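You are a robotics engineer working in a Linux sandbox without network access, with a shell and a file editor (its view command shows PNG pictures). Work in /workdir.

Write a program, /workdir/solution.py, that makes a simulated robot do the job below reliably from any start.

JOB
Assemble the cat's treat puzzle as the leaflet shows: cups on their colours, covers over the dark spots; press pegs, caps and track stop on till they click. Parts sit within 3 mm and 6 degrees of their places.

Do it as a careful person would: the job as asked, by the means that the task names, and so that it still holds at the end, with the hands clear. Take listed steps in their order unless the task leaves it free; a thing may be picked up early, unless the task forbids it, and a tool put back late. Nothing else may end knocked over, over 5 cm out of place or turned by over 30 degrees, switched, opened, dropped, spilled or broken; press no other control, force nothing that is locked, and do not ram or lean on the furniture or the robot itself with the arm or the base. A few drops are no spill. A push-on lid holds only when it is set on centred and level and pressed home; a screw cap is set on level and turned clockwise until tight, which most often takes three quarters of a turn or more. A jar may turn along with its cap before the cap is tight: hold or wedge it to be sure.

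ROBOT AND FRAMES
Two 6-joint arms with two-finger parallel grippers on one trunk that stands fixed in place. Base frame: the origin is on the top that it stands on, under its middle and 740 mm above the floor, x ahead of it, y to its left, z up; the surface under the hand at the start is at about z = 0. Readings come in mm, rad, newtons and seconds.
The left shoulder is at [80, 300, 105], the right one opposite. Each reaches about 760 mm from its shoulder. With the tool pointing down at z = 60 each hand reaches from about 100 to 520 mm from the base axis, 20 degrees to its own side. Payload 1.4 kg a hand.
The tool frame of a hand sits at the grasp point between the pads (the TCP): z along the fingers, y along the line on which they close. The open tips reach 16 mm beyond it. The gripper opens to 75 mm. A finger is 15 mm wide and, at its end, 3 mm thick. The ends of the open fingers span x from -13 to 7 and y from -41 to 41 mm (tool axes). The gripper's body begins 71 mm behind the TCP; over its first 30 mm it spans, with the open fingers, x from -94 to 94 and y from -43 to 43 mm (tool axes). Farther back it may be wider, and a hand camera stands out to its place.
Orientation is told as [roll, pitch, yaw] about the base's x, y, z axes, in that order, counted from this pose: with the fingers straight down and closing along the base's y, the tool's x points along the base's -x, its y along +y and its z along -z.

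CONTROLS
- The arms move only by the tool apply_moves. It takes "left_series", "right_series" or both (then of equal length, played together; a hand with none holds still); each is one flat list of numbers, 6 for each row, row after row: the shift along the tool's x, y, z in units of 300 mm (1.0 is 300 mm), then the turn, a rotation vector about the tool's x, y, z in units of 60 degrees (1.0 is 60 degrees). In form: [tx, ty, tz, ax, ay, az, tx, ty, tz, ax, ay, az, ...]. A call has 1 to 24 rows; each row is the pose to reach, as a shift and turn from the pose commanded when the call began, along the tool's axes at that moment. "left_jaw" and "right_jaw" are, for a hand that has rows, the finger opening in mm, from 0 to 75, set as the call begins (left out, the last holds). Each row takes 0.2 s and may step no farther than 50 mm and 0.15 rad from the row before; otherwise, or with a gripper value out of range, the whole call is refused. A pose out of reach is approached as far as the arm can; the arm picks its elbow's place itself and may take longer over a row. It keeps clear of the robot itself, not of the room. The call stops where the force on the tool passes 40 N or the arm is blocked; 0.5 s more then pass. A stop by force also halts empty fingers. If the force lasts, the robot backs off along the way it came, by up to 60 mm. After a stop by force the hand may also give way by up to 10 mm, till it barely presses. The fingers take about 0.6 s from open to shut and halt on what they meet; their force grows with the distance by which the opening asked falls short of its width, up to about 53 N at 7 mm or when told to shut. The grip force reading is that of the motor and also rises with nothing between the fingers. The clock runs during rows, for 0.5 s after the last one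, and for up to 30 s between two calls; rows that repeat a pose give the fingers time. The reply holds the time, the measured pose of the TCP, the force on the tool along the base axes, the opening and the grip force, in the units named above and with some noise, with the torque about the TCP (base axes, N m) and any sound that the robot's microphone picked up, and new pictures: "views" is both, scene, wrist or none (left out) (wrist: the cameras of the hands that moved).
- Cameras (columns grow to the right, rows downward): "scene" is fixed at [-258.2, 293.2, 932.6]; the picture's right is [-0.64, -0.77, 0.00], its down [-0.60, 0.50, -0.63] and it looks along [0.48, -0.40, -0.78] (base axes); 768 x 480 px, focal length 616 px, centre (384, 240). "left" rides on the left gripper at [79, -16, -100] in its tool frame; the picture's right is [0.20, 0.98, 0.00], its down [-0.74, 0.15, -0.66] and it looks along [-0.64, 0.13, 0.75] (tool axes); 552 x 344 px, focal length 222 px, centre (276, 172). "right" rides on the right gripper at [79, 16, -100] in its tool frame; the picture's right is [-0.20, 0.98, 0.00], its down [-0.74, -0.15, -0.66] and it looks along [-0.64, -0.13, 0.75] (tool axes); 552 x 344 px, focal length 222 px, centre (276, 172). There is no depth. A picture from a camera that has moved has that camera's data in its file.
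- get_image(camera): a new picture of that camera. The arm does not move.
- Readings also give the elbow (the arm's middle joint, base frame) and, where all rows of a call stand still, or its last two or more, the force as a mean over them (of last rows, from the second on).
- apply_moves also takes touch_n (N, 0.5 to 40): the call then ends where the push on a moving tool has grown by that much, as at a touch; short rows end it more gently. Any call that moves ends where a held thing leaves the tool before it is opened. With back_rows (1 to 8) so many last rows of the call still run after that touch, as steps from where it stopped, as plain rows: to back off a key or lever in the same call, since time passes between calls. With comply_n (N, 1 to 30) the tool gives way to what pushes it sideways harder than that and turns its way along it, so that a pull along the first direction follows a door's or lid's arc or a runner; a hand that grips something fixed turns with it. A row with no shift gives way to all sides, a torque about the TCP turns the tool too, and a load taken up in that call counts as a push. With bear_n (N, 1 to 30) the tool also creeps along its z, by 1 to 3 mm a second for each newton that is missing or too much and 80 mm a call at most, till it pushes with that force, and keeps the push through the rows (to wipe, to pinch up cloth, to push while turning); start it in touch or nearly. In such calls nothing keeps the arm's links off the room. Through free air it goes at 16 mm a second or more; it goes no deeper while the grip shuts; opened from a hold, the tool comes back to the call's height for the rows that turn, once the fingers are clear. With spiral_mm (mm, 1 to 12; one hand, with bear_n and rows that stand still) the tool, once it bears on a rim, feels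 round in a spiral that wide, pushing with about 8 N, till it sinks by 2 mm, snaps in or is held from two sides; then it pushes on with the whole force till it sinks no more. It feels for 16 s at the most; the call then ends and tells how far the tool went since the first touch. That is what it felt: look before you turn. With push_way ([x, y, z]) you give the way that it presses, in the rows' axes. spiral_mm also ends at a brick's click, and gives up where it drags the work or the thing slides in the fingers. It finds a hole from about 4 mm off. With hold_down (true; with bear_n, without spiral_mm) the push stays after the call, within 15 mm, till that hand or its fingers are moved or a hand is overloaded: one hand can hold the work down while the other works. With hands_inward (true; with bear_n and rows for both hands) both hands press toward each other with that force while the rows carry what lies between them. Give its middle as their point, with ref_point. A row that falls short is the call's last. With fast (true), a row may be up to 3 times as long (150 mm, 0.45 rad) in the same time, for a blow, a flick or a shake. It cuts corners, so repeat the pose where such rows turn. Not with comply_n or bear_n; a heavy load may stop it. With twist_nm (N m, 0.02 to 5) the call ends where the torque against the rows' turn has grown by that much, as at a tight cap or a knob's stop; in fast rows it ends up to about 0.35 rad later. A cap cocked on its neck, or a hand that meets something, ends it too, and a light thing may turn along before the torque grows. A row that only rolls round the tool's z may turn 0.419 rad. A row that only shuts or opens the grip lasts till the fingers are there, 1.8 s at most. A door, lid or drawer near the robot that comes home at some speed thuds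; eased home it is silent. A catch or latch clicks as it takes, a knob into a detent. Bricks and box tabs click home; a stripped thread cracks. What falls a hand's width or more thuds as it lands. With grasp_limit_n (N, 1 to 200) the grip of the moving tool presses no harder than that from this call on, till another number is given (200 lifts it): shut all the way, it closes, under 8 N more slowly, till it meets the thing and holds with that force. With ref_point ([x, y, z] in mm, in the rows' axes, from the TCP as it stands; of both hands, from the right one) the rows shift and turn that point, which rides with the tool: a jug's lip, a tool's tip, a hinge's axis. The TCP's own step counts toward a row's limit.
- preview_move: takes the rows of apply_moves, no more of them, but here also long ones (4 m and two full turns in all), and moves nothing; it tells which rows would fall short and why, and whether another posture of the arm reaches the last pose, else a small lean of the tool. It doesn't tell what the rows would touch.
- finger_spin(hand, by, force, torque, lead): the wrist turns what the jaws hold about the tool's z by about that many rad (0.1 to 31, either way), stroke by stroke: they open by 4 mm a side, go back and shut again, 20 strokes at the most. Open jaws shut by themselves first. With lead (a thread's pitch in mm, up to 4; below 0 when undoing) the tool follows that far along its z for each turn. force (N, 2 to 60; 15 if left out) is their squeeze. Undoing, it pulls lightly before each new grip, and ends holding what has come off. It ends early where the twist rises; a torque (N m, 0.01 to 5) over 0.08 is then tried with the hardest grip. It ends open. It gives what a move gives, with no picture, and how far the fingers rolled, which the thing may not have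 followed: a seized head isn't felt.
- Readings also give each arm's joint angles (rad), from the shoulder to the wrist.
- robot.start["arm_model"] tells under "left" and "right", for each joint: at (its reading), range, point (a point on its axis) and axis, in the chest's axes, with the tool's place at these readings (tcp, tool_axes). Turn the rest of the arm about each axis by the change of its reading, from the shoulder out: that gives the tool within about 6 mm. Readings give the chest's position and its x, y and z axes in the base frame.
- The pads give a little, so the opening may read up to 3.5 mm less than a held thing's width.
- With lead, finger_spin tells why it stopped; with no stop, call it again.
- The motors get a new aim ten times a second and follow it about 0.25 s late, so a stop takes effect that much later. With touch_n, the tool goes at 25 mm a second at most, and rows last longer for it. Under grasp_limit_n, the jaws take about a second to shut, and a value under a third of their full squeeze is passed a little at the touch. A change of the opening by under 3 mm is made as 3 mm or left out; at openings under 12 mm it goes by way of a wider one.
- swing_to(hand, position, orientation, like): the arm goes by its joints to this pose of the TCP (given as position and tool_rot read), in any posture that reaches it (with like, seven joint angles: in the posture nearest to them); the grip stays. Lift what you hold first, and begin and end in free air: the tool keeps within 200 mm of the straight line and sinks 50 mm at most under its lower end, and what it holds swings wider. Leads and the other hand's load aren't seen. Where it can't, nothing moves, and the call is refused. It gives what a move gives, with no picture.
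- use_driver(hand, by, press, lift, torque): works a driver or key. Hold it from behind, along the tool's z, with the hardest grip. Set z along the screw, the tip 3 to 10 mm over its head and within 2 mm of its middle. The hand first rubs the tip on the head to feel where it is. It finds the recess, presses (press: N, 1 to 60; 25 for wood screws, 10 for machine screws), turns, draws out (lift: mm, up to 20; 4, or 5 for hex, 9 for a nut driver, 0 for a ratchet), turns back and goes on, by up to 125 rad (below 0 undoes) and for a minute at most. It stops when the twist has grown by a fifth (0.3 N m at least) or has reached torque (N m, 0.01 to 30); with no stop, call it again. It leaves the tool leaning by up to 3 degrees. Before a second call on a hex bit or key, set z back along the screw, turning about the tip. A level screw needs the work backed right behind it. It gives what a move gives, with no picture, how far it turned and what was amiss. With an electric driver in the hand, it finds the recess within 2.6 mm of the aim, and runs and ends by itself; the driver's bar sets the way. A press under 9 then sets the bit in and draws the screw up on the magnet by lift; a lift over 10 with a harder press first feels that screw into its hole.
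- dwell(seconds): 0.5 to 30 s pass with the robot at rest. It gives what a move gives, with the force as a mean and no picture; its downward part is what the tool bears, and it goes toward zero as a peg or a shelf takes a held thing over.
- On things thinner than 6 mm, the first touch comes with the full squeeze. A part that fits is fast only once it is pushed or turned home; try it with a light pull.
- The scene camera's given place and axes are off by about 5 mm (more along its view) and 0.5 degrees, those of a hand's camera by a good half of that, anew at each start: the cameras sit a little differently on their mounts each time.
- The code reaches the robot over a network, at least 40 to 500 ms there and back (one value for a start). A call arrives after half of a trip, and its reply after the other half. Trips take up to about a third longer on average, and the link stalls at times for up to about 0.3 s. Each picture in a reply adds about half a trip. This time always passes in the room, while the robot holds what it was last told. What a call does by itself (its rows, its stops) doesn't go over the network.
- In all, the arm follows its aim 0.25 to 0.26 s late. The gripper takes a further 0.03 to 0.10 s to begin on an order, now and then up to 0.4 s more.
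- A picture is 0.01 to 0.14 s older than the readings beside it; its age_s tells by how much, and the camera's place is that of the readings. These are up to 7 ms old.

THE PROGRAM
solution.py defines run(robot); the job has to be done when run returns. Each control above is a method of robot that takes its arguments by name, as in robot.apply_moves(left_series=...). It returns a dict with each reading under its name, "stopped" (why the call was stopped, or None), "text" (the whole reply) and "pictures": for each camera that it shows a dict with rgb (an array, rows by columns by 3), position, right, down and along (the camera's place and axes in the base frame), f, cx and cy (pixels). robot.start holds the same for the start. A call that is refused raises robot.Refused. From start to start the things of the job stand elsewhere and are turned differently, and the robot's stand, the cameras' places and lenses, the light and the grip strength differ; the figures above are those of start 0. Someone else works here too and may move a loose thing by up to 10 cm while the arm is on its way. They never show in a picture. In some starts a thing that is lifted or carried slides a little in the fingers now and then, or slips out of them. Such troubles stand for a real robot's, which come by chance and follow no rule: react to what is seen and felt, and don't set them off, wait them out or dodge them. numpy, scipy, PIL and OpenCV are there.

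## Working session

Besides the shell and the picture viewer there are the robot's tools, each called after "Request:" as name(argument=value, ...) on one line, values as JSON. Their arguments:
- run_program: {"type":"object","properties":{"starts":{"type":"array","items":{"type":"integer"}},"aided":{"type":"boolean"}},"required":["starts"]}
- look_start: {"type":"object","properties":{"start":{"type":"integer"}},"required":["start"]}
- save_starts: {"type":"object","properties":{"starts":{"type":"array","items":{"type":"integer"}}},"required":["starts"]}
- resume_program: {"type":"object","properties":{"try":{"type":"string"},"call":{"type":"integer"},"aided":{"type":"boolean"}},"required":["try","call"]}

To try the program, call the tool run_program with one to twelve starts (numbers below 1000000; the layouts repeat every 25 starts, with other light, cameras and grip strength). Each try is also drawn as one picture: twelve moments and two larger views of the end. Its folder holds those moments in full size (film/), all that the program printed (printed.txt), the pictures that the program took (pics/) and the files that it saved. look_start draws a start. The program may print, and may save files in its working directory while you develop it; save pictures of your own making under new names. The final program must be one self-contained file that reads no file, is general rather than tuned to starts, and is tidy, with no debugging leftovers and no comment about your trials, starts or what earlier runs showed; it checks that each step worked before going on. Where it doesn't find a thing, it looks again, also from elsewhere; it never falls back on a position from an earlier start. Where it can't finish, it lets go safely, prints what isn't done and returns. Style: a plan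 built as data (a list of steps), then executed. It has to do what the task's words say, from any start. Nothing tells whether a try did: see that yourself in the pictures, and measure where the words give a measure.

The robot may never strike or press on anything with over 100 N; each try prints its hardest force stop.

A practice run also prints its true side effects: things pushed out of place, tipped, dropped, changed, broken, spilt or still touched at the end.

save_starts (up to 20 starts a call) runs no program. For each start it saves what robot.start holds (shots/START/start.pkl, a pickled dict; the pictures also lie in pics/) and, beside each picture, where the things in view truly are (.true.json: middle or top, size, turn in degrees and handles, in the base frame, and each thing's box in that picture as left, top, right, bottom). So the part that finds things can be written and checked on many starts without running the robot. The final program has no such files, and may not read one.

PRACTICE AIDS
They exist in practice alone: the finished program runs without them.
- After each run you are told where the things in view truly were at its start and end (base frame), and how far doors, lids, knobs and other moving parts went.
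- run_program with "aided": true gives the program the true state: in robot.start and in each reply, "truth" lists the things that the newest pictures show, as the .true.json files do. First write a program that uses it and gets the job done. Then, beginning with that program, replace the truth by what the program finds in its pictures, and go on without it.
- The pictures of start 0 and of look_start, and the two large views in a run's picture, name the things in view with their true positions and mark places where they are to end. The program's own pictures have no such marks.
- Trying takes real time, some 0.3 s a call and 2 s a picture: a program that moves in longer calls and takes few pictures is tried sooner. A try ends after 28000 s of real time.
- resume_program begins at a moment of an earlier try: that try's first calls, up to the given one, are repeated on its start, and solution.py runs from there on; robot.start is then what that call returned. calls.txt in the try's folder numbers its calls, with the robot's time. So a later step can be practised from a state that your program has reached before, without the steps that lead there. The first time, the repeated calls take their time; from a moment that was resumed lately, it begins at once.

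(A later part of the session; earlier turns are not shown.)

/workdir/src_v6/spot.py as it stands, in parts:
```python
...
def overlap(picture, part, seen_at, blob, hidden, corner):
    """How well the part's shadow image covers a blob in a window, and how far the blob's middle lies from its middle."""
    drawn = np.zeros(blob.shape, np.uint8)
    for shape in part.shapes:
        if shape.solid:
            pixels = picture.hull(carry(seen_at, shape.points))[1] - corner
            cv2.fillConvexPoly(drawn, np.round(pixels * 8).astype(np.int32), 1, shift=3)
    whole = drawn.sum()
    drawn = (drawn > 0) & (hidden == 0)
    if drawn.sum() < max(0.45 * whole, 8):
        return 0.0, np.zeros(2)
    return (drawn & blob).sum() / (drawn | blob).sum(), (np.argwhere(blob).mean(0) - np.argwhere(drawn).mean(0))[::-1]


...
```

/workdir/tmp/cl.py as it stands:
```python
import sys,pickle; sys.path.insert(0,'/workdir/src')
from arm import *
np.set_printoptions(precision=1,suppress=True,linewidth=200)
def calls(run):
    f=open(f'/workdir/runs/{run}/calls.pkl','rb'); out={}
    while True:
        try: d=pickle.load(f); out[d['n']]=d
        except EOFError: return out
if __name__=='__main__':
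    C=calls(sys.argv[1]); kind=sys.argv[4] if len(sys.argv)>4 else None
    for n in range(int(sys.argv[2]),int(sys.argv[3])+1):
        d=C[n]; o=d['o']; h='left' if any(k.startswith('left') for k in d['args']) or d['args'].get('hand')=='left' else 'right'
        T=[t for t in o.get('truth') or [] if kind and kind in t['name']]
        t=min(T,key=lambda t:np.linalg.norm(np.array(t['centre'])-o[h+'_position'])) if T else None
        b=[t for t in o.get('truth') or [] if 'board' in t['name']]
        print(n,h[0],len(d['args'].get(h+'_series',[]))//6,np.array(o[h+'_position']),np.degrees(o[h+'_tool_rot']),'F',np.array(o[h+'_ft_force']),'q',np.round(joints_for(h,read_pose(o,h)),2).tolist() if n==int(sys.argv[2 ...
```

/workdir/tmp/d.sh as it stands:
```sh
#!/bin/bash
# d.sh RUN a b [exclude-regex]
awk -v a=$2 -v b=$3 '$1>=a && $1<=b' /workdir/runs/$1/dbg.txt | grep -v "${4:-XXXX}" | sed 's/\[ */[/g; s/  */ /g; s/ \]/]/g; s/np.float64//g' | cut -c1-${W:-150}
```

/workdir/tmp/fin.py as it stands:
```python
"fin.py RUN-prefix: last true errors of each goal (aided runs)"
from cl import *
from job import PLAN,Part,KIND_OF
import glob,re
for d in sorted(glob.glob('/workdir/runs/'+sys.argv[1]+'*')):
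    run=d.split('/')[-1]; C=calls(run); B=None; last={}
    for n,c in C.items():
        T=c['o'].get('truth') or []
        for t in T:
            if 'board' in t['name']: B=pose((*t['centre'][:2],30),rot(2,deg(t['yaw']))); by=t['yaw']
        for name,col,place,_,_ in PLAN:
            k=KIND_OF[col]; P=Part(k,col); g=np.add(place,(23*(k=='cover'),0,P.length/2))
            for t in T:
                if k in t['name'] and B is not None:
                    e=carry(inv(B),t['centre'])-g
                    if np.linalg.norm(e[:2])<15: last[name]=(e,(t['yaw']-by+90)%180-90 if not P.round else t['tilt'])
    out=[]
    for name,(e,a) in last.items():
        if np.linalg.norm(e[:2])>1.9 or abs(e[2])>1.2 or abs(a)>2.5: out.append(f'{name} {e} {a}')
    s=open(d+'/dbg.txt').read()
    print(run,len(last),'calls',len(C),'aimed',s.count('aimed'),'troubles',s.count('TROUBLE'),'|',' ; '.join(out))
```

Request:
run_program(starts=[112,113,114,115,116,117], aided=true)

```text
start 112: the program ran to its end; ended at 2182 s after 884 calls; force stops 0; side effects: none; picture: runs/033_start112/film.png
truly, at the start (base frame, mm): puzzle board middle [337.0, -207.0, 23.0], turned 88.0 degrees; red treat cup middle [388.0, 201.0, 22.0], turned -36.0 degrees; yellow treat cup middle [416.0, 57.0, 22.0], turned 118.0 degrees; green treat cup middle [511.0, 233.0, 22.0], turned -177.0 degrees; blue treat cup middle [165.0, -181.0, 22.0], turned 62.0 degrees; teal slider middle [85.0, -435.0, 16.0], turned -49.0 degrees; teal slider middle [164.0, -535.0, 16.0], turned 114.0 degrees; swivel cover middle [325.0, 274.0, 13.0], turned 169.0 degrees; track stop middle [506.0, -444.0, 10.0], turned 0.0 degrees; pivot cap middle [130.0, 168.0, 9.0], turned 112.0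 degrees; pivot cap middle [503.0, -60.0, 9.0], turned -170.0 degrees; orange peg middle [159.0, -340.0, 8.0], turned 98.0 degrees; orange peg middle [267.0, -462.0, 8.0], turned 69.0 degrees; orange peg middle [523.0, -384.0, 8.0], turned -82.0 degrees; orange peg middle [157.0, -663.0, 8.0], turned -127.0 degrees; orange peg middle [486.0, -506.0, 8.0], turned 4.0 degrees
truly, at the end (base frame, mm): puzzle board middle [337.0, -207.0, 23.0], turned 88.0 degrees; red treat cup middle [267.0, -351.0, 38.0], turned -68.0 degrees; yellow treat cup middle [270.0, -291.0, 38.0], turned 160.0 degrees; green treat cup middle [273.0, -231.0, 38.0], turned 111.0 degrees; blue treat cup middle [261.0, -179.0, 52.0], turned 147.0 degrees; teal slider middle [396.0, -337.0, 46.0], turned 88.0 degrees; teal slider middle [400.0, -247.0, 46.0], turned 88.0 degrees; teal slider middle [397.0, -293.0, 46.0], turned -92.0 degrees; swivel cover middle [335.0, -234.0, 43.0], turned 89.0 degrees; swivel cover middle [332.0, -334.0, 43.0], turned 87.0 degrees; track stop middle [401.0, -199.0, 37.0], turned 28.0 degrees; pivot cap middle [335.0, -257.0, 48.0], turned -115.0 degrees; pivot cap middle [331.0, -357.0, 48.0], turned 9.0 degrees; orange peg middle [291.0, -46.0, 49.0], turned -77.0 degrees; orange peg middle [288.0, -119.0, 49.0], turned 126.0 degrees; orange peg middle [268.0, -82.0, 49.0], turned 165.0 degrees
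failed {'blue cup'}

start 113: the program ran to its end; ended at 2128 s after 890 calls; force stops 0; side effects: none; picture: runs/033_start113/film.png
truly, at the start (base frame, mm): puzzle board middle [286.0, -167.0, 23.0], turned -89.0 degrees; red treat cup middle [371.0, 55.0, 22.0], turned 93.0 degrees; yellow treat cup middle [361.0, 156.0, 22.0], turned -63.0 degrees; green treat cup middle [110.0, 50.0, 22.0], turned -139.0 degrees; blue treat cup middle [144.0, 232.0, 22.0], turned 74.0 degrees; teal slider middle [455.0, -595.0, 16.0], turned -164.0 degrees; teal slider middle [325.0, -466.0, 16.0], turned 170.0 degrees; swivel cover middle [517.0, 298.0, 13.0], turned 56.0 degrees; swivel cover middle [465.0, 202.0, 13.0], turned 41.0 degrees; track stop middle [427.0, -243.0, 10.0], turned -117.0 degrees; pivot cap middle [145.0, -57.0, 9.0], turned 108.0 degrees; pivot cap middle [275.0, 162.0, 9.0], turned 7.0 degrees; orange peg middle [137.0, -219.0, 8.0], turned -155.0 degrees; orange peg middle [152.0, -586.0, 8.0], turned -158.0 degrees; orange peg middle [464.0, -444.0, 8.0], turned 3.0 degrees; orange peg middle [461.0, -387.0, 8.0], turned -172.0 degrees
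truly, at the end (base frame, mm): puzzle board middle [286.0, -168.0, 23.0], turned -89.0 degrees; red treat cup middle [348.0, -21.0, 38.0], turned -59.0 degrees; green treat cup middle [350.0, -141.0, 38.0], turned 151.0 degrees; blue treat cup middle [351.0, -201.0, 38.0], turned -58.0 degrees; teal slider middle [222.0, -130.0, 46.0], turned 90.0 degrees; teal slider middle [221.0, -41.0, 46.0], turned -90.0 degrees; teal slider middle [221.0, -86.0, 46.0], turned 91.0 degrees; swivel cover middle [286.0, -141.0, 43.0], turned -89.0 degrees; swivel cover middle [285.0, -41.0, 43.0], turned -89.0 degrees; track stop middle [223.0, -179.0, 37.0], turned 132.0 degrees; pivot cap middle [285.0, -18.0, 48.0], turned -71.0 degrees; pivot cap middle [286.0, -118.0, 48.0], turned -128.0 degrees; orange peg middle [299.0, -326.0, 49.0], turned 49.0 degrees; orange peg middle [278.0, -290.0, 49.0], turned 90.0 degrees; orange peg middle [341.0, -253.0, 49.0], turned -143.0 degrees; orange peg middle [362.0, -289.0, 49.0], turned 45.0 degrees
failed set()

start 114: the program ran to its end; ended at 1602 s after 723 calls; force stops 0; side effects: none; picture: runs/033_start114/film.png
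truly, at the start (base frame, mm): puzzle board middle [325.0, 100.0, 23.0], turned -90.0 degrees; red treat cup middle [339.0, 509.0, 22.0], turned 172.0 degrees; yellow treat cup middle [90.0, 136.0, 22.0], turned -100.0 degrees; green treat cup middle [314.0, 396.0, 22.0], turned -24.0 degrees; blue treat cup middle [230.0, 610.0, 22.0], turned -72.0 degrees; teal slider middle [490.0, 124.0, 16.0], turned 48.0 degrees; teal slider middle [155.0, -12.0, 16.0], turned 174.0 degrees; teal slider middle [248.0, -231.0, 16.0], turned 30.0 degrees; swivel cover middle [550.0, 507.0, 13.0], turned -174.0 degrees; swivel cover middle [160.0, 321.0, 13.0], turned -161.0 degrees; track stop middle [467.0, -109.0, 10.0], turned -106.0 degrees; pivot cap middle [246.0, 407.0, 9.0], turned 153.0 degrees; pivot cap middle [193.0, 442.0, 9.0], turned 87.0 degrees; orange peg middle [394.0, -137.0, 8.0], turned 22.0 degrees; orange peg middle [265.0, -160.0, 8.0], turned 83.0 degrees; orange peg middle [236.0, -348.0, 8.0], turned 52.0 degrees
truly, at the end (base frame, mm): puzzle board middle [325.0, 100.0, 23.0], turned -90.0 degrees; red treat cup middle [390.0, 247.0, 38.0], turned 82.0 degrees; yellow treat cup middle [389.0, 185.0, 38.0], turned -166.0 degrees; green treat cup middle [389.0, 126.0, 38.0], turned -160.0 degrees; blue treat cup middle [389.0, 66.0, 38.0], turned 4.0 degrees; teal slider middle [261.0, 228.0, 46.0], turned -90.0 degrees; teal slider middle [261.0, 184.0, 46.0], turned -90.0 degrees; teal slider middle [261.0, 139.0, 46.0], turned 89.0 degrees; swivel cover middle [324.0, 127.0, 43.0], turned -91.0 degrees; swivel cover middle [325.0, 227.0, 43.0], turned -91.0 degrees; track stop middle [270.0, 95.0, 44.0], turned -113.0 degrees; pivot cap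 middle [325.0, 250.0, 48.0], turned -71.0 degrees; pivot cap middle [325.0, 150.0, 48.0], turned 118.0 degrees; orange peg middle [357.0, -22.0, 49.0], turned -50.0 degrees; orange peg middle [378.0, -58.0, 49.0], turned 96.0 degrees; orange peg middle [336.0, 15.0, 49.0], turned 104.0 degrees
failed {'track stop'}

start 115: the program ran to its end; ended at 2122 s after 920 calls; force stops 0; side effects: none; picture: runs/033_start115/film.png
truly, at the start (base frame, mm): puzzle board middle [324.0, 195.0, 23.0], turned -84.0 degrees; red treat cup middle [597.0, 444.0, 22.0], turned 150.0 degrees; yellow treat cup middle [85.0, 507.0, 22.0], turned -39.0 degrees; green treat cup middle [192.0, 443.0, 22.0], turned -99.0 degrees; blue treat cup middle [141.0, 631.0, 22.0], turned 146.0 degrees; teal slider middle [558.0, -244.0, 16.0], turned -176.0 degrees; teal slider middle [97.0, -50.0, 16.0], turned -123.0 degrees; teal slider middle [317.0, -97.0, 16.0], turned 143.0 degrees; swivel cover middle [483.0, 519.0, 13.0], turned 72.0 degrees; swivel cover middle [338.0, 536.0, 13.0], turned -163.0 degrees; track stop middle [412.0, -230.0, 10.0], turned -103.0 degrees; pivot cap middle [382.0, 439.0, 9.0], turned -4.0 degrees; pivot cap middle [232.0, 676.0, 9.0], turned -31.0 degrees; orange peg middle [83.0, -133.0, 8.0], turned 150.0 degrees; orange peg middle [325.0, -173.0, 8.0], turned -37.0 degrees; orange peg middle [232.0, -50.0, 8.0], turned 71.0 degrees
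truly, at the end (base frame, mm): puzzle board middle [324.0, 195.0, 23.0], turned -84.0 degrees; red treat cup middle [372.0, 347.0, 38.0], turned 51.0 degrees; yellow treat cup middle [379.0, 288.0, 38.0], turned -125.0 degrees; green treat cup middle [385.0, 228.0, 38.0], turned 93.0 degrees; blue treat cup middle [390.0, 169.0, 38.0], turned 53.0 degrees; teal slider middle [256.0, 226.0, 46.0], turned -84.0 degrees; teal slider middle [251.0, 270.0, 46.0], turned 98.0 degrees; teal slider middle [247.0, 315.0, 46.0], turned -83.0 degrees; swivel cover middle [320.0, 222.0, 43.0], turned -84.0 degrees; swivel cover middle [310.0, 321.0, 43.0], turned -85.0 degrees; track stop middle [261.0, 178.0, 37.0], turned -93.0 degrees; pivot cap middle [307.0, 344.0, 48.0], turned 158.0 degrees; pivot cap middle [318.0, 245.0, 48.0], turned -113.0 degrees; orange peg middle [394.0, 44.0, 49.0], turned -99.0 degrees; orange peg middle [352.0, 39.0, 49.0], turned 1.0 degrees; orange peg middle [344.0, 111.0, 49.0], turned 98.0 degrees
failed set()

start 116: the program ran to its end; ended at 2186 s after 864 calls; force stops 0; side effects: none; picture: runs/033_start116/film.png
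truly, at the start (base frame, mm): puzzle board middle [326.0, -149.0, 23.0], turned -88.0 degrees; red treat cup middle [309.0, 211.0, 22.0], turned 61.0 degrees; yellow treat cup middle [415.0, 212.0, 22.0], turned 120.0 degrees; green treat cup middle [136.0, 68.0, 22.0], turned -175.0 degrees; blue treat cup middle [135.0, -171.0, 22.0], turned 143.0 degrees; teal slider middle [342.0, -696.0, 16.0], turned 156.0 degrees; teal slider middle [209.0, -639.0, 16.0], turned -27.0 degrees; teal slider middle [262.0, -498.0, 16.0], turned 23.0 degrees; swivel cover middle [543.0, 144.0, 13.0], turned 172.0 degrees; swivel cover middle [232.0, 124.0, 13.0], turned 143.0 degrees; track stop middle [192.0, -487.0, 10.0], turned 66.0 degrees; pivot cap middle [257.0, 302.0, 9.0], turned 91.0 degrees; pivot cap middle [85.0, -79.0, 9.0], turned 100.0 degrees; orange peg middle [381.0, -526.0, 8.0], turned -126.0 degrees; orange peg middle [372.0, -588.0, 8.0], turned -91.0 degrees; orange peg middle [307.0, -577.0, 8.0], turned 143.0 degrees
truly, at the end (base frame, mm): puzzle board middle [326.0, -149.0, 23.0], turned -88.0 degrees; red treat cup middle [384.0, 0.0, 38.0], turned 123.0 degrees; yellow treat cup middle [387.0, -61.0, 38.0], turned 73.0 degrees; green treat cup middle [388.0, -119.0, 38.0], turned 112.0 degrees; blue treat cup middle [390.0, -180.0, 38.0], turned -131.0 degrees; teal slider middle [259.0, -111.0, 46.0], turned 92.0 degrees; teal slider middle [258.0, -68.0, 46.0], turned 92.0 degrees; teal slider middle [257.0, -24.0, 46.0], turned 92.0 degrees; swivel cover middle [325.0, -121.0, 43.0], turned -87.0 degrees; swivel cover middle [321.0, -22.0, 43.0], turned -87.0 degrees; track stop middle [262.0, -162.0, 37.0], turned -157.0 degrees;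 pivot cap middle [324.0, -99.0, 48.0], turned -71.0 degrees; pivot cap middle [320.0, 1.0, 48.0], turned 150.0 degrees; orange peg middle [346.0, -276.0, 49.0], turned -53.0 degrees; orange peg middle [322.0, -271.0, 49.0], turned 107.0 degrees; orange peg middle [341.0, -233.0, 49.0], turned 114.0 degrees
failed {'peg 7'}

start 117: the program ran to its end; ended at 1600 s after 758 calls; force stops 0; side effects: none; picture: runs/033_start117/film.png
truly, at the start (base frame, mm): puzzle board middle [325.0, -200.0, 23.0], turned -90.0 degrees; red treat cup middle [105.0, 33.0, 22.0], turned -1.0 degrees; yellow treat cup middle [386.0, 138.0, 22.0], turned -134.0 degrees; green treat cup middle [313.0, 304.0, 22.0], turned 36.0 degrees; teal slider middle [254.0, -693.0, 16.0], turned 39.0 degrees; teal slider middle [139.0, -431.0, 16.0], turned -143.0 degrees; teal slider middle [415.0, -558.0, 16.0], turned -67.0 degrees; swivel cover middle [166.0, 219.0, 13.0], turned 71.0 degrees; swivel cover middle [564.0, 146.0, 13.0], turned 61.0 degrees; track stop middle [337.0, -460.0, 10.0], turned 157.0 degrees; pivot cap middle [468.0, 36.0, 9.0], turned 63.0 degrees; pivot cap middle [231.0, 163.0, 9.0], turned -63.0 degrees; orange peg middle [465.0, -428.0, 8.0], turned -4.0 degrees; orange peg middle [477.0, -221.0, 8.0], turned 1.0 degrees; orange peg middle [515.0, -633.0, 8.0], turned 58.0 degrees; orange peg middle [508.0, -526.0, 8.0], turned 26.0 degrees
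truly, at the end (base frame, mm): puzzle board middle [325.0, -200.0, 23.0], turned -90.0 degrees; red treat cup middle [389.0, -53.0, 38.0], turned -136.0 degrees; yellow treat cup middle [389.0, -113.0, 38.0], turned 45.0 degrees; green treat cup middle [389.0, -174.0, 38.0], turned 68.0 degrees; blue treat cup middle [389.0, -235.0, 38.0], turned 63.0 degrees; teal slider middle [262.0, -162.0, 46.0], turned 90.0 degrees; teal slider middle [262.0, -72.0, 46.0], turned -90.0 degrees; teal slider middle [261.0, -117.0, 46.0], turned 90.0 degrees; swivel cover middle [326.0, -73.0, 43.0], turned -90.0 degrees; swivel cover middle [324.0, -173.0, 43.0], turned -91.0 degrees; track stop middle [261.0, -210.0, 37.0], turned -116.0 degrees; pivot cap middle [325.0, -50.0, 48.0], turned -31.0 degrees; pivot cap middle [325.0, -150.0, 48.0], turned -93.0 degrees; orange peg middle [379.0, -358.0, 49.0], turned 96.0 degrees; orange peg middle [357.0, -322.0, 49.0], turned -36.0 degrees; orange peg middle [337.0, -358.0, 49.0], turned 70.0 degrees
failed set()
```

```bash
cd /workdir/tmp; python fin.py 033; for r in 112 113 114 115 116 117; do echo $r; grep -h "INJECT\|TROUBLE\|FAILED" ../runs/033_start$r/dbg.txt | sed 's/TROUBLE //; s/the part //; s/\[ */[/; s/  */ /g' | grep -v "slipped out" | tr '\n' ';' | cut -c1-900; echo; done
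```

```text
033_start112 18 calls 884 aimed 23 troubles 15 | blue cup [-7.6 12.  14. ] 2
033_start113 18 calls 890 aimed 29 troubles 15 | 
033_start114 16 calls 723 aimed 15 troubles 14 | track stop [-5.5  9.   7. ] 35 ; peg 6 [ -4.  -12.   37.5] 0
033_start115 17 calls 920 aimed 17 troubles 12 | 
033_start116 17 calls 864 aimed 15 troubles 18 | slider 3 [-1.9 -1.6  0. ] 0.0 ; peg 7 [ 0.3  4.5 54.5] 0 ; peg 6 [-0.2  1.7  0.5] 4 ; green cup [-1.8 -1.   0. ] 0
033_start117 17 calls 758 aimed 16 troubles 9 | 
112
45 INJECT slider 1 [-10.8 -73.5 51.1];87 is not where it was;143 INJECT track stop [-27.8 -104. 78.7];198 INJECT cover 1 [-25.3 39.8 43.5];221 has shifted in the fingers;306 INJECT cap 2 [158. 34.7 43.3];454 INJECT peg 3 [-46.6 -90.9 74.4];625 INJECT peg 6 [12.1 -77. 72.2];821 is not seated;860 INJECT blue cup [28.5 78.2 59.2];867 no clear way;869 no clear way;871 no clear way;873 no clear way;875 no clear way;877 FAILED blue cup;

113
47 INJECT slider 1 [98.5 12.2 50.9];138 INJECT track stop [63. -46.4 52.6];172 INJECT cover 1 [-102.7 7.2 57.1];240 INJECT cap 2 [-116.6 22.4 57.2];271 the table is not where it should be;277 the table is not where it should be;310 INJECT peg 1 [180. -4.5 54.3];322 the hand did not get down to the part;587 INJECT peg 7 [158.4 11. 49. ];596 is not where it was;643 no such part was found;712 INJECT red cup [-146.1 63.9 37.2];717 no clear way;782 found no way in;

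114
43 INJECT slider 1 [36.2 15. 52.4];129 INJECT track stop [16.8 -69. 51.3];131 there is no way to take the part;133 there is no way to take the part;135 there is no way to take the part;137 there is no way to take the part;139 there is no way to take the part;141 FAILED track stop;170 INJECT cover 2 [-28.2 6.5 57.4];215 INJECT cap 2 [-98. 7.3 55.9];228 the hand did not get down to the part;308 INJECT peg 1 [155.7 43.3 56.6];428 the table is not where it should be;499 INJECT peg 5 [118.4 -23.5 67.6];637 INJECT yellow cup [-42.4 9.5 69. ];

115
70 INJECT slider 2 [69.7 -77.9 51. ];104 the hand did not get down to the part;179 INJECT track stop [25.8 -60.7 53.3];227 INJECT cover 2 [-109.2 100.1 44.3];253 INJECT cap 1 [-184.6 38.6 45.3];406 INJECT peg 2 [79. 103.8 56.2];571 INJECT peg 5 [168.7 -35.9 58.3];752 INJECT green cup [-78.1 56.8 74.3];794 no such part was found;804 is not where it was;843 no such part was found;851 is not where it was;

116
47 INJECT slider 1 [48.9 -50.9 51.1];131 INJECT track stop [9.8 -64.3 44.7];178 INJECT cover 1 [-169.3 -12.3 46.1];250 INJECT cap 2 [-110.3 34.3 59.5];413 INJECT peg 3 [170.9 46.8 78.4];526 INJECT peg 5 [127.2 13.7 77.9];554 is not where it was;597 no such part was found;694 there is no way to take the part;696 there is no way to take the part;698 there is no way to take the part;700 there is no way to take the part;702 there is no way to take the part;704 there is no way to take the part;706 FAILED peg 7;769 INJECT blue cup [-9.7 -49.4 71.8];774 is not where it was;818 no such part was found;

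117
45 INJECT slider 1 [51. -62.3 50.6];136 INJECT track stop [99.2 10.6 52. ];202 is not where it was;226 INJECT cover 2 [-50.1 -30. 60.7];258 INJECT cap 1 [-163. -3.8 46. ];284 has shifted in the fingers;366 INJECT peg 1 [174.3 25.2 54.7];524 INJECT peg 5 [144.9 35.4 80.7];714 INJECT green cup [-26. 64. 37.];
```

```bash
cd /workdir/tmp; W=170 ./d.sh 033_start112 858 877 "board \|held"; echo; W=170 ./d.sh 033_start114 128 141 "board \|held"; echo;  W=170 ./d.sh 033_start116 526 706 "board \|held\|sink\|press\|search orange \[\]" | cut -c1-130 | head -70; cat ../src/room.py
```

```text
860 INJECT blue cup [28.5 78.2 59.2]
861 TROUBLE the part slipped out
863 search blue [(array([266., -175., 51.]), (0.41))]
865 search blue [(array([266., -175., 51.]), (0.41))]
866 search blue [(array([266., -175., 51.]), (0.43))]
867 search blue [(array([266., -175., 51.]), (0.43))]
867 search blue [(array([266., -175., 51.]), (0.43))]
867 search blue [(array([266., -175., 51.]), (0.43))]
867 take right cost 40.1 lean -53 roll 0 open 58 [266.1 -175. 51.2] 2
867 TROUBLE no clear way
869 take right cost 40.1 lean -53 roll 0 open 58 [266.1 -175. 51.2] 2
869 TROUBLE no clear way
871 take right cost 41.3 lean -45 roll 0 open 58 [266.1 -175. 51.2] 2
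871 TROUBLE no clear way
873 take right cost 40.1 lean -53 roll 0 open 58 [266.1 -175. 51.2] 2
873 TROUBLE no clear way
875 take right cost 41.3 lean -45 roll 0 open 58 [266.1 -175. 51.2] 2
875 TROUBLE no clear way
877 FAILED blue cup
877 ===== slider 1 clock 2156 cpu 249

129 INJECT track stop [16.8 -69. 51.3]
129 TROUBLE the part slipped out
131 search black [(array([273., 94., 37.]), (0.75))]
131 TROUBLE there is no way to take the part
133 TROUBLE there is no way to take the part
135 TROUBLE there is no way to take the part
137 TROUBLE there is no way to take the part
139 TROUBLE there is no way to take the part
141 FAILED track stop
141 ===== cover 1 clock 405 cpu 122
141 take left cost 20.3 lean 15 roll 0 open 28 [162. 322.2 12.9] 0

526 INJECT peg 5 [127.2 13.7 77.9]
526 TROUBLE the part slipped out
528 search orange [(array([346., -275., 40.]), (0.22))]
529 search orange [(array([346., -275., 40.]), (0.22)), (array([397., -282., 39.]), (0.2)), (array([415., -244., 39.]), (0.0))]
530 search orange [(array([346., -275., 40.]), (0.22)), (array([397., -283., 39.]), (0.2)), (array([415., -244., 39.]), (0.0))]
531 search orange [(array([346., -275., 40.]), (0.22)), (array([397., -283., 39.]), (0.2)), (array([415., -244., 39.]), (0.0))]
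532 search orange [(array([347., -276., 40.]), (0.22)), (array([397., -283., 39.]), (0.2)), (array([415., -244., 39.]), (0.0))]
532 search orange [(array([347., -276., 40.]), (0.22)), (array([397., -283., 39.]), (0.2)), (array([415., -244., 39.]), (0.0))]
532 search orange [(array([347., -276., 40.]), (0.22)), (array([397., -283., 39.]), (0.2)), (array([415., -244., 39.]), (0.0))]
533 search orange [(array([346., -276., 40.]), (0.22)), (array([397., -283., 39.]), (0.2)), (array([415., -244., 39.]), (0.0))]
533 search orange [(array([346., -276., 40.]), (0.22)), (array([397., -283., 39.]), (0.2)), (array([415., -244., 39.]), (0.0))]
533 search orange [(array([346., -276., 40.]), (0.22)), (array([397., -283., 39.]), (0.2)), (array([415., -244., 39.]), (0.0))]
534 search orange [(array([346., -276., 40.]), (0.22)), (array([397., -283., 39.]), (0.2)), (array([415., -244., 39.]), (0.0))]
535 search orange [(array([346., -276., 40.]), (0.22)), (array([397., -283., 39.]), (0.2)), (array([415., -244., 39.]), (0.0))]
536 search orange [(array([346., -276., 40.]), (0.22)), (array([397., -283., 39.]), (0.2)), (array([415., -244., 39.]), (0.0))]
537 search orange [(array([346., -277., 40.]), (0.67)), (array([397., -283., 39.]), (0.2)), (array([415., -244., 39.]), (0.0))]
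539 search orange [(array([346., -277., 40.]), (0.67)), (array([397., -283., 39.]), (0.2)), (array([415., -244., 39.]), (0.0))]
541 search orange [(array([346., -277., 40.]), (0.67)), (array([397., -283., 39.]), (0.2)), (array([415., -244., 39.]), (0.0))]
544 search orange [(array([346., -277., 40.]), (0.67)), (array([397., -283., 39.]), (0.2)), (array([415., -244., 39.]), (0.0))]
545 search orange [(array([346., -277., 40.]), (0.67)), (array([397., -283., 39.]), (0.2)), (array([415., -244., 39.]), (0.0))]
547 search orange [(array([346., -277., 40.]), (0.67)), (array([397., -283., 39.]), (0.2)), (array([415., -244., 39.]), (0.0))]
549 search orange [(array([346., -277., 40.]), (0.67)), (array([397., -283., 39.]), (0.2)), (array([415., -244., 39.]), (0.0))]
550 search orange [(array([346., -277., 40.]), (0.67)), (array([397., -283., 39.]), (0.2)), (array([415., -244., 39.]), (0.0))]
551 search orange [(array([346., -277., 40.]), (0.67)), (array([397., -283., 39.]), (0.2)), (array([415., -244., 39.]), (0.0))]
551 take right cost 63.8 lean 20 roll 0 open 35 [345.9 -276.8 40.2] 1
554 any way 3 0.42 0.57
554 part ['18/50', '14/52', '19/43', '15/50', '23/46'] [2.8 1.3 -4.4] axis 49 ('true', array([15.9, -2.9, -5.5]), -55.0, 0)
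554 TROUBLE the part is not where it was
556 search orange [(array([269., -144., 39.]), (0.0)), (array([405., -291., 39.]), (0.0))]
557 search orange [(array([269., -144., 39.]), (0.0)), (array([405., -285., 39.]), (0.0))]
558 search orange [(array([269., -144., 39.]), (0.0)), (array([405., -285., 39.]), (0.0))]
560 search orange [(array([269., -144., 39.]), (0.0)), (array([405., -285., 39.]), (0.0))]
560 search orange [(array([269., -144., 39.]), (0.0)), (array([405., -285., 39.]), (0.0))]
560 search orange [(array([269., -144., 39.]), (0.0)), (array([405., -285., 39.]), (0.0))]
561 search orange [(array([269., -144., 39.]), (0.0)), (array([405., -285., 39.]), (0.0))]
562 search orange [(array([269., -144., 39.]), (0.0)), (array([405., -285., 39.]), (0.0))]
562 search orange [(array([269., -144., 39.]), (0.0)), (array([405., -285., 39.]), (0.0))]
562 search orange [(array([269., -144., 39.]), (0.0)), (array([405., -285., 39.]), (0.0))]
563 search orange [(array([269., -144., 39.]), (0.0)), (array([405., -285., 39.]), (0.0))]
564 search orange [(array([269., -144., 39.]), (0.0)), (array([405., -285., 39.]), (0.0))]
565 search orange [(array([269., -144., 39.]), (0.0)), (array([405., -285., 39.]), (0.0))]
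566 search orange [(array([269., -144., 39.]), (0.0)), (array([405., -285., 39.]), (0.0))]
567 search orange [(array([269., -144., 39.]), (0.0)), (array([405., -285., 39.]), (0.0))]
569 search orange [(array([269., -144., 39.]), (0.0)), (array([405., -285., 39.]), (0.0))]
572 search orange [(array([269., -144., 39.]), (0.0)), (array([405., -285., 39.]), (0.0))]
574 search orange [(array([269., -144., 39.]), (0.0)), (array([405., -285., 39.]), (0.0))]
576 search orange [(array([269., -144., 39.]), (0.0)), (array([405., -285., 39.]), (0.0))]
577 search orange [(array([269., -144., 39.]), (0.0)), (array([405., -285., 39.]), (0.0))]
579 search orange [(array([269., -144., 39.]), (0.0)), (array([405., -285., 39.]), (0.0))]
580 search orange [(array([269., -144., 39.]), (0.0)), (array([405., -285., 39.]), (0.0))]
581 search orange [(array([269., -144., 39.]), (0.0)), (array([405., -285., 39.]), (0.0))]
583 search orange [(array([269., -144., 39.]), (0.0)), (array([405., -285., 39.]), (0.0))]
584 search orange [(array([269., -144., 39.]), (0.0)), (array([405., -285., 39.]), (0.0))]
586 search orange [(array([269., -144., 39.]), (0.0)), (array([405., -285., 39.]), (0.0))]
587 search orange [(array([269., -144., 39.]), (0.0)), (array([405., -285., 39.]), (0.0))]
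588 search orange [(array([269., -144., 39.]), (0.0)), (array([405., -285., 39.]), (0.0))]
591 search orange [(array([269., -144., 39.]), (0.0)), (array([405., -285., 39.]), (0.0))]
592 search orange [(array([269., -144., 39.]), (0.0)), (array([405., -285., 39.]), (0.0))]
593 search orange [(array([269., -144., 39.]), (0.0)), (array([405., -285., 39.]), (0.0))]
595 search orange [(array([269., -144., 39.]), (0.0)), (array([405., -285., 39.]), (0.0))]
596 search orange [(array([269., -144., 39.]), (0.0)), (array([405., -285., 39.]), (0.0))]
597 TROUBLE no such part was found
599 take right cost 23.2 lean -45 roll 0 open 31 [311.2 -579.2 8.7] 1
601 part ['51/54', '52/54', '27/50', '24/50'] [-2. 3.3 -0.3] axis 143 ('true', array([2.2, 1.1, 0.4]), 143.0, 94)
603 table at -0.8
605 grasp [-0.4 -1.6 -0.] opening 15.6 22.7
609 down at 1.2
611 take right cost 2.0 lean 0 roll 0 open 31 [280.2 -569.9 18.5] 0
612 part ['44/44', '43/44', '44/44', '43/44'] [2.8 2.2 -0.1] axis 43 ('true', array([2. , -0.8, -0.6]), 37.0, 0)
614 grasp [0.5 0.2 -1.2] opening 16.3 56.2
from spot import *
from scipy.ndimage import minimum_filter1d, uniform_filter1d

# ---------------------------------------------------------------- keeping clear of things
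RISE = 40.0  # from how high the hand comes down on its work
SPREAD = np.array([2.0, 8.0, 22.0, 42.0, 60.0])  # how far the height map is widened for each size of ball


def above(tools, by):
    """Tool poses drawn back upward, square to the line on which the fingers close."""
    across = tools[..., :3, 1]
    return shifted(tools, by * unit((0, 0, 1) - across * across[..., 2:]))


def strides(turns):
    """The lengths of joint moves, in steps small enough to check a way by."""
    return (np.abs(turns) * (1, 1, 1, 0.6, 0.5, 0.3)).max(-1) / 0.025


def from_segment(points, a, b):
    along = b - a
    share = np.clip(((points - a) * along).sum(-1) / ((along * along).sum(-1) + 1e-9), 0, 1)
    return np.linalg.norm(points - a - share[..., None] * along, axis=-1)


class Hull:
    """A hand and what it holds as balls in the tool's frame: x, y, z and radius.

    The `fine` ones fit closely and have a size class too; by the `coarse` ones the robot keeps clear of itself."""

    def __init__(self, hand, opening, held=()):
        side, half = -1 if hand == "left" else 1, opening / 2
        corners = [p[k] for p in held for k in np.unique((p @ np.r_[np.eye(3), block(*[(-1, 1)] * 3), -np.eye(3)].T).argmax(0))]
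        fine = [(*corner, 0, 1) for corner in corners]
        for z, near, far, outer in [(16, 4.5, -4.5, 2.7), (10, 5.4, -9.7, 3.7), (4, 5.6, -14.7, 4.8), (-8, 4.7, -25.8, 7.2),
                                    (-19, 4.8, -37, 11.4), (-31, 4.9, -50, 16), (-46, 4.5, -70, 23), (-61, 3.9, -92, 26)]:
            for x in np.linspace(near, far, 2 + int((near - far) / 17)):
                fine += [(x, y * (half + outer), z, 0 if z > 0 else 2 - 0.14 * (z + 8), 0 if z > 0 else 1) for y in (-1, 1)]
        fine += [(x, y, -82, 23, 2) for x in (-78, -44, -12) for y in (-36, 0, 36)]
        fine += [(84, 19 * side, -111, 21, 2), (40, 10 * side, -112, 12, 2), (-44, 0, -128, 34, 3), (-44, 0, -166, 38, 3)]
        rods = [((-6, -40, -76), (-6, 40, -76), 11), ((-43, 0, -90), (-47, 0, -170), 36), ((2, 0, -106), (93, 21 * side, -108), 16)]
        for a, b, radius in [((4, 2, 7), (-39, 10, -21), 9), ((1, 7, -27), (-38, 10, -41), 15), ((2, 19, -58), (-87, 21, -64), 14)]:
            rods += [(*(np.add((a, b), (0, half, 0)) * (1, y, 1)), radius) for y in (-1, 1)]
        coarse = [(*point, radius) for a, b, radius in rods for point in np.linspace(a, b, 5)] + [(*corner, 0) for corner in corners]
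        self.hand, self.fine, self.coarse, self.laden = hand, np.array(fine), np.array(coarse), len(held) > 0

    def own_gap(self, q):
        """The gap to the arm's own foot, shoulder and upper arm at the joint angles q (n, 6)."""
        turret = pose((*ARM_BASE[self.hand], 0), rot(2, q[:, 0]))
        upper = turret @ pose((20, 0, 105), rot(1, q[:, 1]))
        tool, gaps = forward(self.hand, q), []
        for frame, a, b, radius in [(pose((*ARM_BASE[self.hand], 0)), (1, -70, 43), (1, 70, 43), 34),
                                    (turret, (-12, 0, 81), (3, 0, 104), 53), (upper, (-10, 0, 0), (-50, 0, 260), 48)]:
            points = carry(inv(frame) @ tool, self.coarse[:, :3])
            gaps.append((from_segment(points, np.array(a), np.array(b)) - self.coarse[:, 3]).min(1) - radius)
        return np.min(gaps, 0)


class Room:
    """A height map of the table with all that stands on it, but for the parts left out. With more caution, narrow gaps cost more."""

    CELL, LOW, SIZE = 2.0, np.array([-300.0, -1100.0]), (560, 1100)

    def __init__(self, world, without=(), floor=0, caution=1):
        self.gauge, self.caution = world.gauge, caution
        board = world.gauge.board()
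        bodies = [carry(board, s.points) for s in BOARD] + world.leaflet_bodies()
        bodies += [lathe([(55, 0), (55, 20)]), lathe([(40, 0), (40, 100)])] + [lathe([(25, 0), (25, 44)], place[:2]) for place in world.blocked]
        for hand, (x, y) in ARM_BASE.items():
            bodies += [carry(self.gauge.footing(hand), block((x - 37, x + 37), (y - half, y + half), (0, top))) for half, top in ((101, 14), (45, 56))]
        for part in world.parts:
            if part not in without and not part.lost:
                bodies += [carry(board @ part.t if part.mounted else part.t, s.points) for s in part.shapes]
        heights = np.full(self.SIZE, 255, np.uint8)
        self.paint(heights, block((-260, 745), (min(board[1, 3] - 740, -420), max(board[1, 3] + 740, 420)), (floor,)))
        for points in sorted(bodies, key=lambda p: p[:, 2].max()):
            if points[:, 2].max() > floor:
                self.paint(heights, points)
        for well in WELLS.values():
            hole = np.zeros_like(heights)
            self.paint(hole, carry(board, lathe([(24, 0)], well)))
            heights[(hole > 0) & (heights == BOARD_TOP)] = WELL_FLOOR
        discs = [cv2.getStructuringElement(cv2.MORPH_ELLIPSE, (int(2 * r / self.CELL) + 1,) * 2) for r in SPREAD]
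        self.maps = np.array([cv2.dilate(heights, disc) for disc in discs]).astype(np.int16)
        self.maps[self.maps == 255] = 2000

    def paint(self, heights, points):
        corners = cv2.convexHull(np.round((points[:, :2] - self.LOW)[:, ::-1] / self.CELL).astype(np.int32))
        cv2.fillConvexPoly(heights, corners, int(np.clip(np.round(points[:, 2].max()), 0, 255)))

    def height(self, points, size):
        cells = np.clip(np.round((points[..., :2] - self.LOW) / self.CELL).astype(int), 0, np.array(self.SIZE) - 1)
        return self.maps[size, cells[..., 0], cells[..., 1]]

    def clearance(self, hull, q):
        """For postures q (n, 6): the height above things straight below, the same for things nearby, and the gap to the robot."""
        hand, balls = hull.hand, hull.fine
        shoulder, elbow, knuckle, tool = self.gauge.frames(hand, q)
        base = carry(self.gauge.footing(hand), (*ARM_BASE[hand], 105))
        wrist = tool[:, :3, 3] - tool[:, :3, :3] @ TCP_FROM_WRIST
        inward = np.cross(np.cross((0, 0, 1), unit(shoulder - base)), unit(wrist - knuckle))
        links = np.stack([wrist - 58 * inward, knuckle, 0.7 * knuckle + 0.3 * elbow, 0.35 * knuckle + 0.65 * elbow, elbow], 1)
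        points = np.concatenate([carry(tool, balls[:, :3]), links], 1).astype(np.float32)
        radii, sizes = np.r_[balls[:, 3], [40] * 5], np.r_[balls[:, 4], [3] * 5].astype(int)
        bottoms = points[..., 2] - radii
        near = self.height(points, sizes + 1)
        *joints, other = self.gauge.frames(HANDS[1 - HANDS.index(hand)], PARKED)
        joints.append(other[:3, 3])
        rods = [(np.array([28.0, 0, 0]), np.array([-112.0, 0, 400]), 28)] + [(a, b, 75) for a, b in zip(joints, joints[1:])]
        gap = np.full(len(q), 60.0)
        for a, b, radius in rods:
            close = from_segment(points[:, -7:], a, b).min(1) < radius + 260
            gap[close] = np.minimum(gap[close], (from_segment(points[close], a, b) - radii).min(1) - radius)
        close = from_segment(tool[:, :3, 3], shoulder, elbow) < 270
        load = gravity(hand, q[close])
        commanded = q[close] - self.gauge.error(hand, load, 0) + droop_under(load)
        gap[close] = np.min([gap[close], hull.own_gap(commanded), hull.own_gap(q[close]) + 7], 0)
        return (bottoms - self.height(points, sizes)).min(1), np.where((near > 3) | (sizes > 0), bottoms - near, 99).min(1), gap

    def posture_costs(self, hull, tools):
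        """The cost of working at each tool pose and coming down onto it from above; infinite where that can't be done."""
        low, high = self.gauge.joints(hull.hand, tools), self.gauge.joints(hull.hand, above(tools, RISE))
        margin = np.minimum(self.gauge.margin(hull.hand, low), self.gauge.margin(hull.hand, high))
        costs = np.full(len(tools), np.inf)
        can = np.flatnonzero((margin > 0.035) & (np.abs(high - low).max(-1, initial=0, where=margin[:, None] > 0) < 0.7))
        below, nearby, gap = self.clearance(hull, low[can])
        can, nearby, gap = [values[(below > -0.5) & (gap > 2.5)] for values in (can, nearby, gap)]
        for q, doubtful in ((high, 45), ((low + high) / 2, 12)):
            close = gap < doubtful
            gap[close] = np.minimum(gap[close], self.clearance(hull, q[can[close]])[2])
        cost = 3 * ramp(margin[can], 0.18, 0.035) + 3 * ramp(nearby, 6, -10) + self.caution * (7 * ramp(gap, 24, 5) + 6 * ramp(gap, 7, 2.5))
        costs[can] = np.where(gap > 2.5, cost, np.inf)
        return costs

    def way_cost(self, hull, path):
        """The cost of a joint path, infinite if it is not clear, and how much lower (mm) each of its postures could be."""
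        below, nearby, gap = self.clearance(hull, path)
        lowest = (self.gauge.tool(hull.hand, path)[:, 2] @ np.c_[hull.fine[:, :3], np.ones(len(hull.fine))].T - hull.fine[:, 3]).min(1)
        costs = 8 * ramp(nearby, 16, -5) + 12 * ramp(below, 16, 0) + 4 * ramp(gap, 25, 5) + 2 * ramp(lowest, 62, 45) + 5 * hull.laden * ramp(lowest, 65, 200)
        steps = strides(np.diff(path, axis=0))
        clear = below.min() > min(1, below[0] - 1) and gap.min() > min(4, gap[0] - 1, max(gap[-1] - 1, 0)) and steps.max() < 3
        return (1 + costs[1:]) @ (steps + 0.1) if clear else np.inf, np.minimum(np.minimum(below, nearby) - 17, lowest - 60)

    def route(self, hull, start, goal, detour=0):
        """A clear joint path from start to goal, short but for a detour, and low if a part is carried; None if there is none."""
        hand = hull.hand

        def raised(q, by):
            up = joints_for(hand, shifted(forward(hand, q), np.multiply.outer(by, (0, 0, 1))))
            return np.where(np.isfinite(up).all(-1, keepdims=True), self.gauge.in_range(hand, up, 0.04), q - np.multiply.outer(by, np.eye(6)[1] / 600))

        ways = [[raised(start, a), raised(goal, b)] for a, b in ((0, 0), (25, 25), (50, 10), (10, 50), (55, 55), (90, 90), (140, 140), (200, 200))]
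        for lean, elbow in ((0.1, 1.4), (-0.2, 1.3), (0.5, 0.9)):
            high = [np.array([q[0], lean, elbow, 1.3, 0, q[5]]) for q in (start, goal)]
            ways += [[raised(start, by), *vias, raised(goal, by)] for by in (10, 70) for vias in (high, [np.mean(high, 0)])]
        best = (np.inf, None)
        for way in ways[3 * detour % len(ways):]:
            stops = [start, *way, goal]
            path = np.concatenate([[start]] + [np.linspace(a, b, 2 + int(strides(b - a)))[1:] for a, b in zip(stops, stops[1:])])
            if strides(np.diff(path, axis=0)).sum() < best[0]:
                cost, spare = self.way_cost(hull, path)
                options = [best, (cost, path)]
                if hull.laden and not detour:
                    ends = 7.0 * np.minimum(np.arange(len(path)), np.arange(len(path))[::-1])
                    spare = uniform_filter1d(minimum_filter1d(np.maximum(spare, -90), 7), 7)
                    low = np.r_[[start], raised(path, -np.clip(spare, -ends, ends))[1:-1], [goal]]
                    options.append((self.way_cost(hull, low)[0], low))
                best = min(options, key=lambda option: option[0])
        return best[1]
```

```bash
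cd /workdir/tmp; W=170 ./d.sh 033_start116 660 706 "board \|held\|sink\|press" | cut -c1-150 | uniq -f1 | head -30; python - <<'E'
import cv2,glob,numpy as np
from cl import calls
R='/workdir/runs/'
ims=[cv2.imread(R+'033_start116/o/0554_part.jpg')[:,:], cv2.resize(cv2.imread(sorted(glob.glob(R+'033_start114/pics/*t.png'),key=lambda f:abs(int(f.split('/')[-1].split('_')[0])-131))[0])[::-1,::-1],None,fx=2,fy=2)]
cv2.imwrite('a.png',np.vstack([i[150:620] for i in ims]))
E
ls ../runs/033_start114/pics | sed -n 200,215p
```

```text
663 aimed [-0.2 -0.2] [-0.1 0.9 11.1] tilt 0.3 bias [0. 0. 0.]
666 in [0.4 0.5 5.2] true [-0.2 1.7 6.5] t3
669 !! right joints allow a turn about the tool's z of: [0.524, -3.665] / heard: snap
672 DONE 36/44 c1.00 [0.4 0.7 -0.] true [-0.2 1.7 0.5] t4
672 ===== peg 7 clock 1577 cpu 225
672 search orange [(array([319., -289., 47.]), (0.0))]
673 search orange [(array([319., -289., 47.]), (0.0)), (array([395., 8., 25.]), (0.0)), (array([377., -252., 39.]), (0.0))]
694 search orange [(array([348., -278., 39.]), (0.35)), (array([319., -289., 47.]), (0.0)), (array([392., 6., 25.]), (0.0))]
694 TROUBLE there is no way to take the part
706 FAILED peg 7
706 ===== red cup clock 1730 cpu 288
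706 take left cost 1.8 lean 0 roll 0 open 58 [307.2 209.3 22.] 0
235_left.png
239_left.json
239_left.png
244_left.json
244_left.png
245_left.json
245_left.png
250_left.json
250_left.png
256_left.json
256_left.png
257_left.json
257_left.png
259_left.json
259_left.png
262_left.json
```

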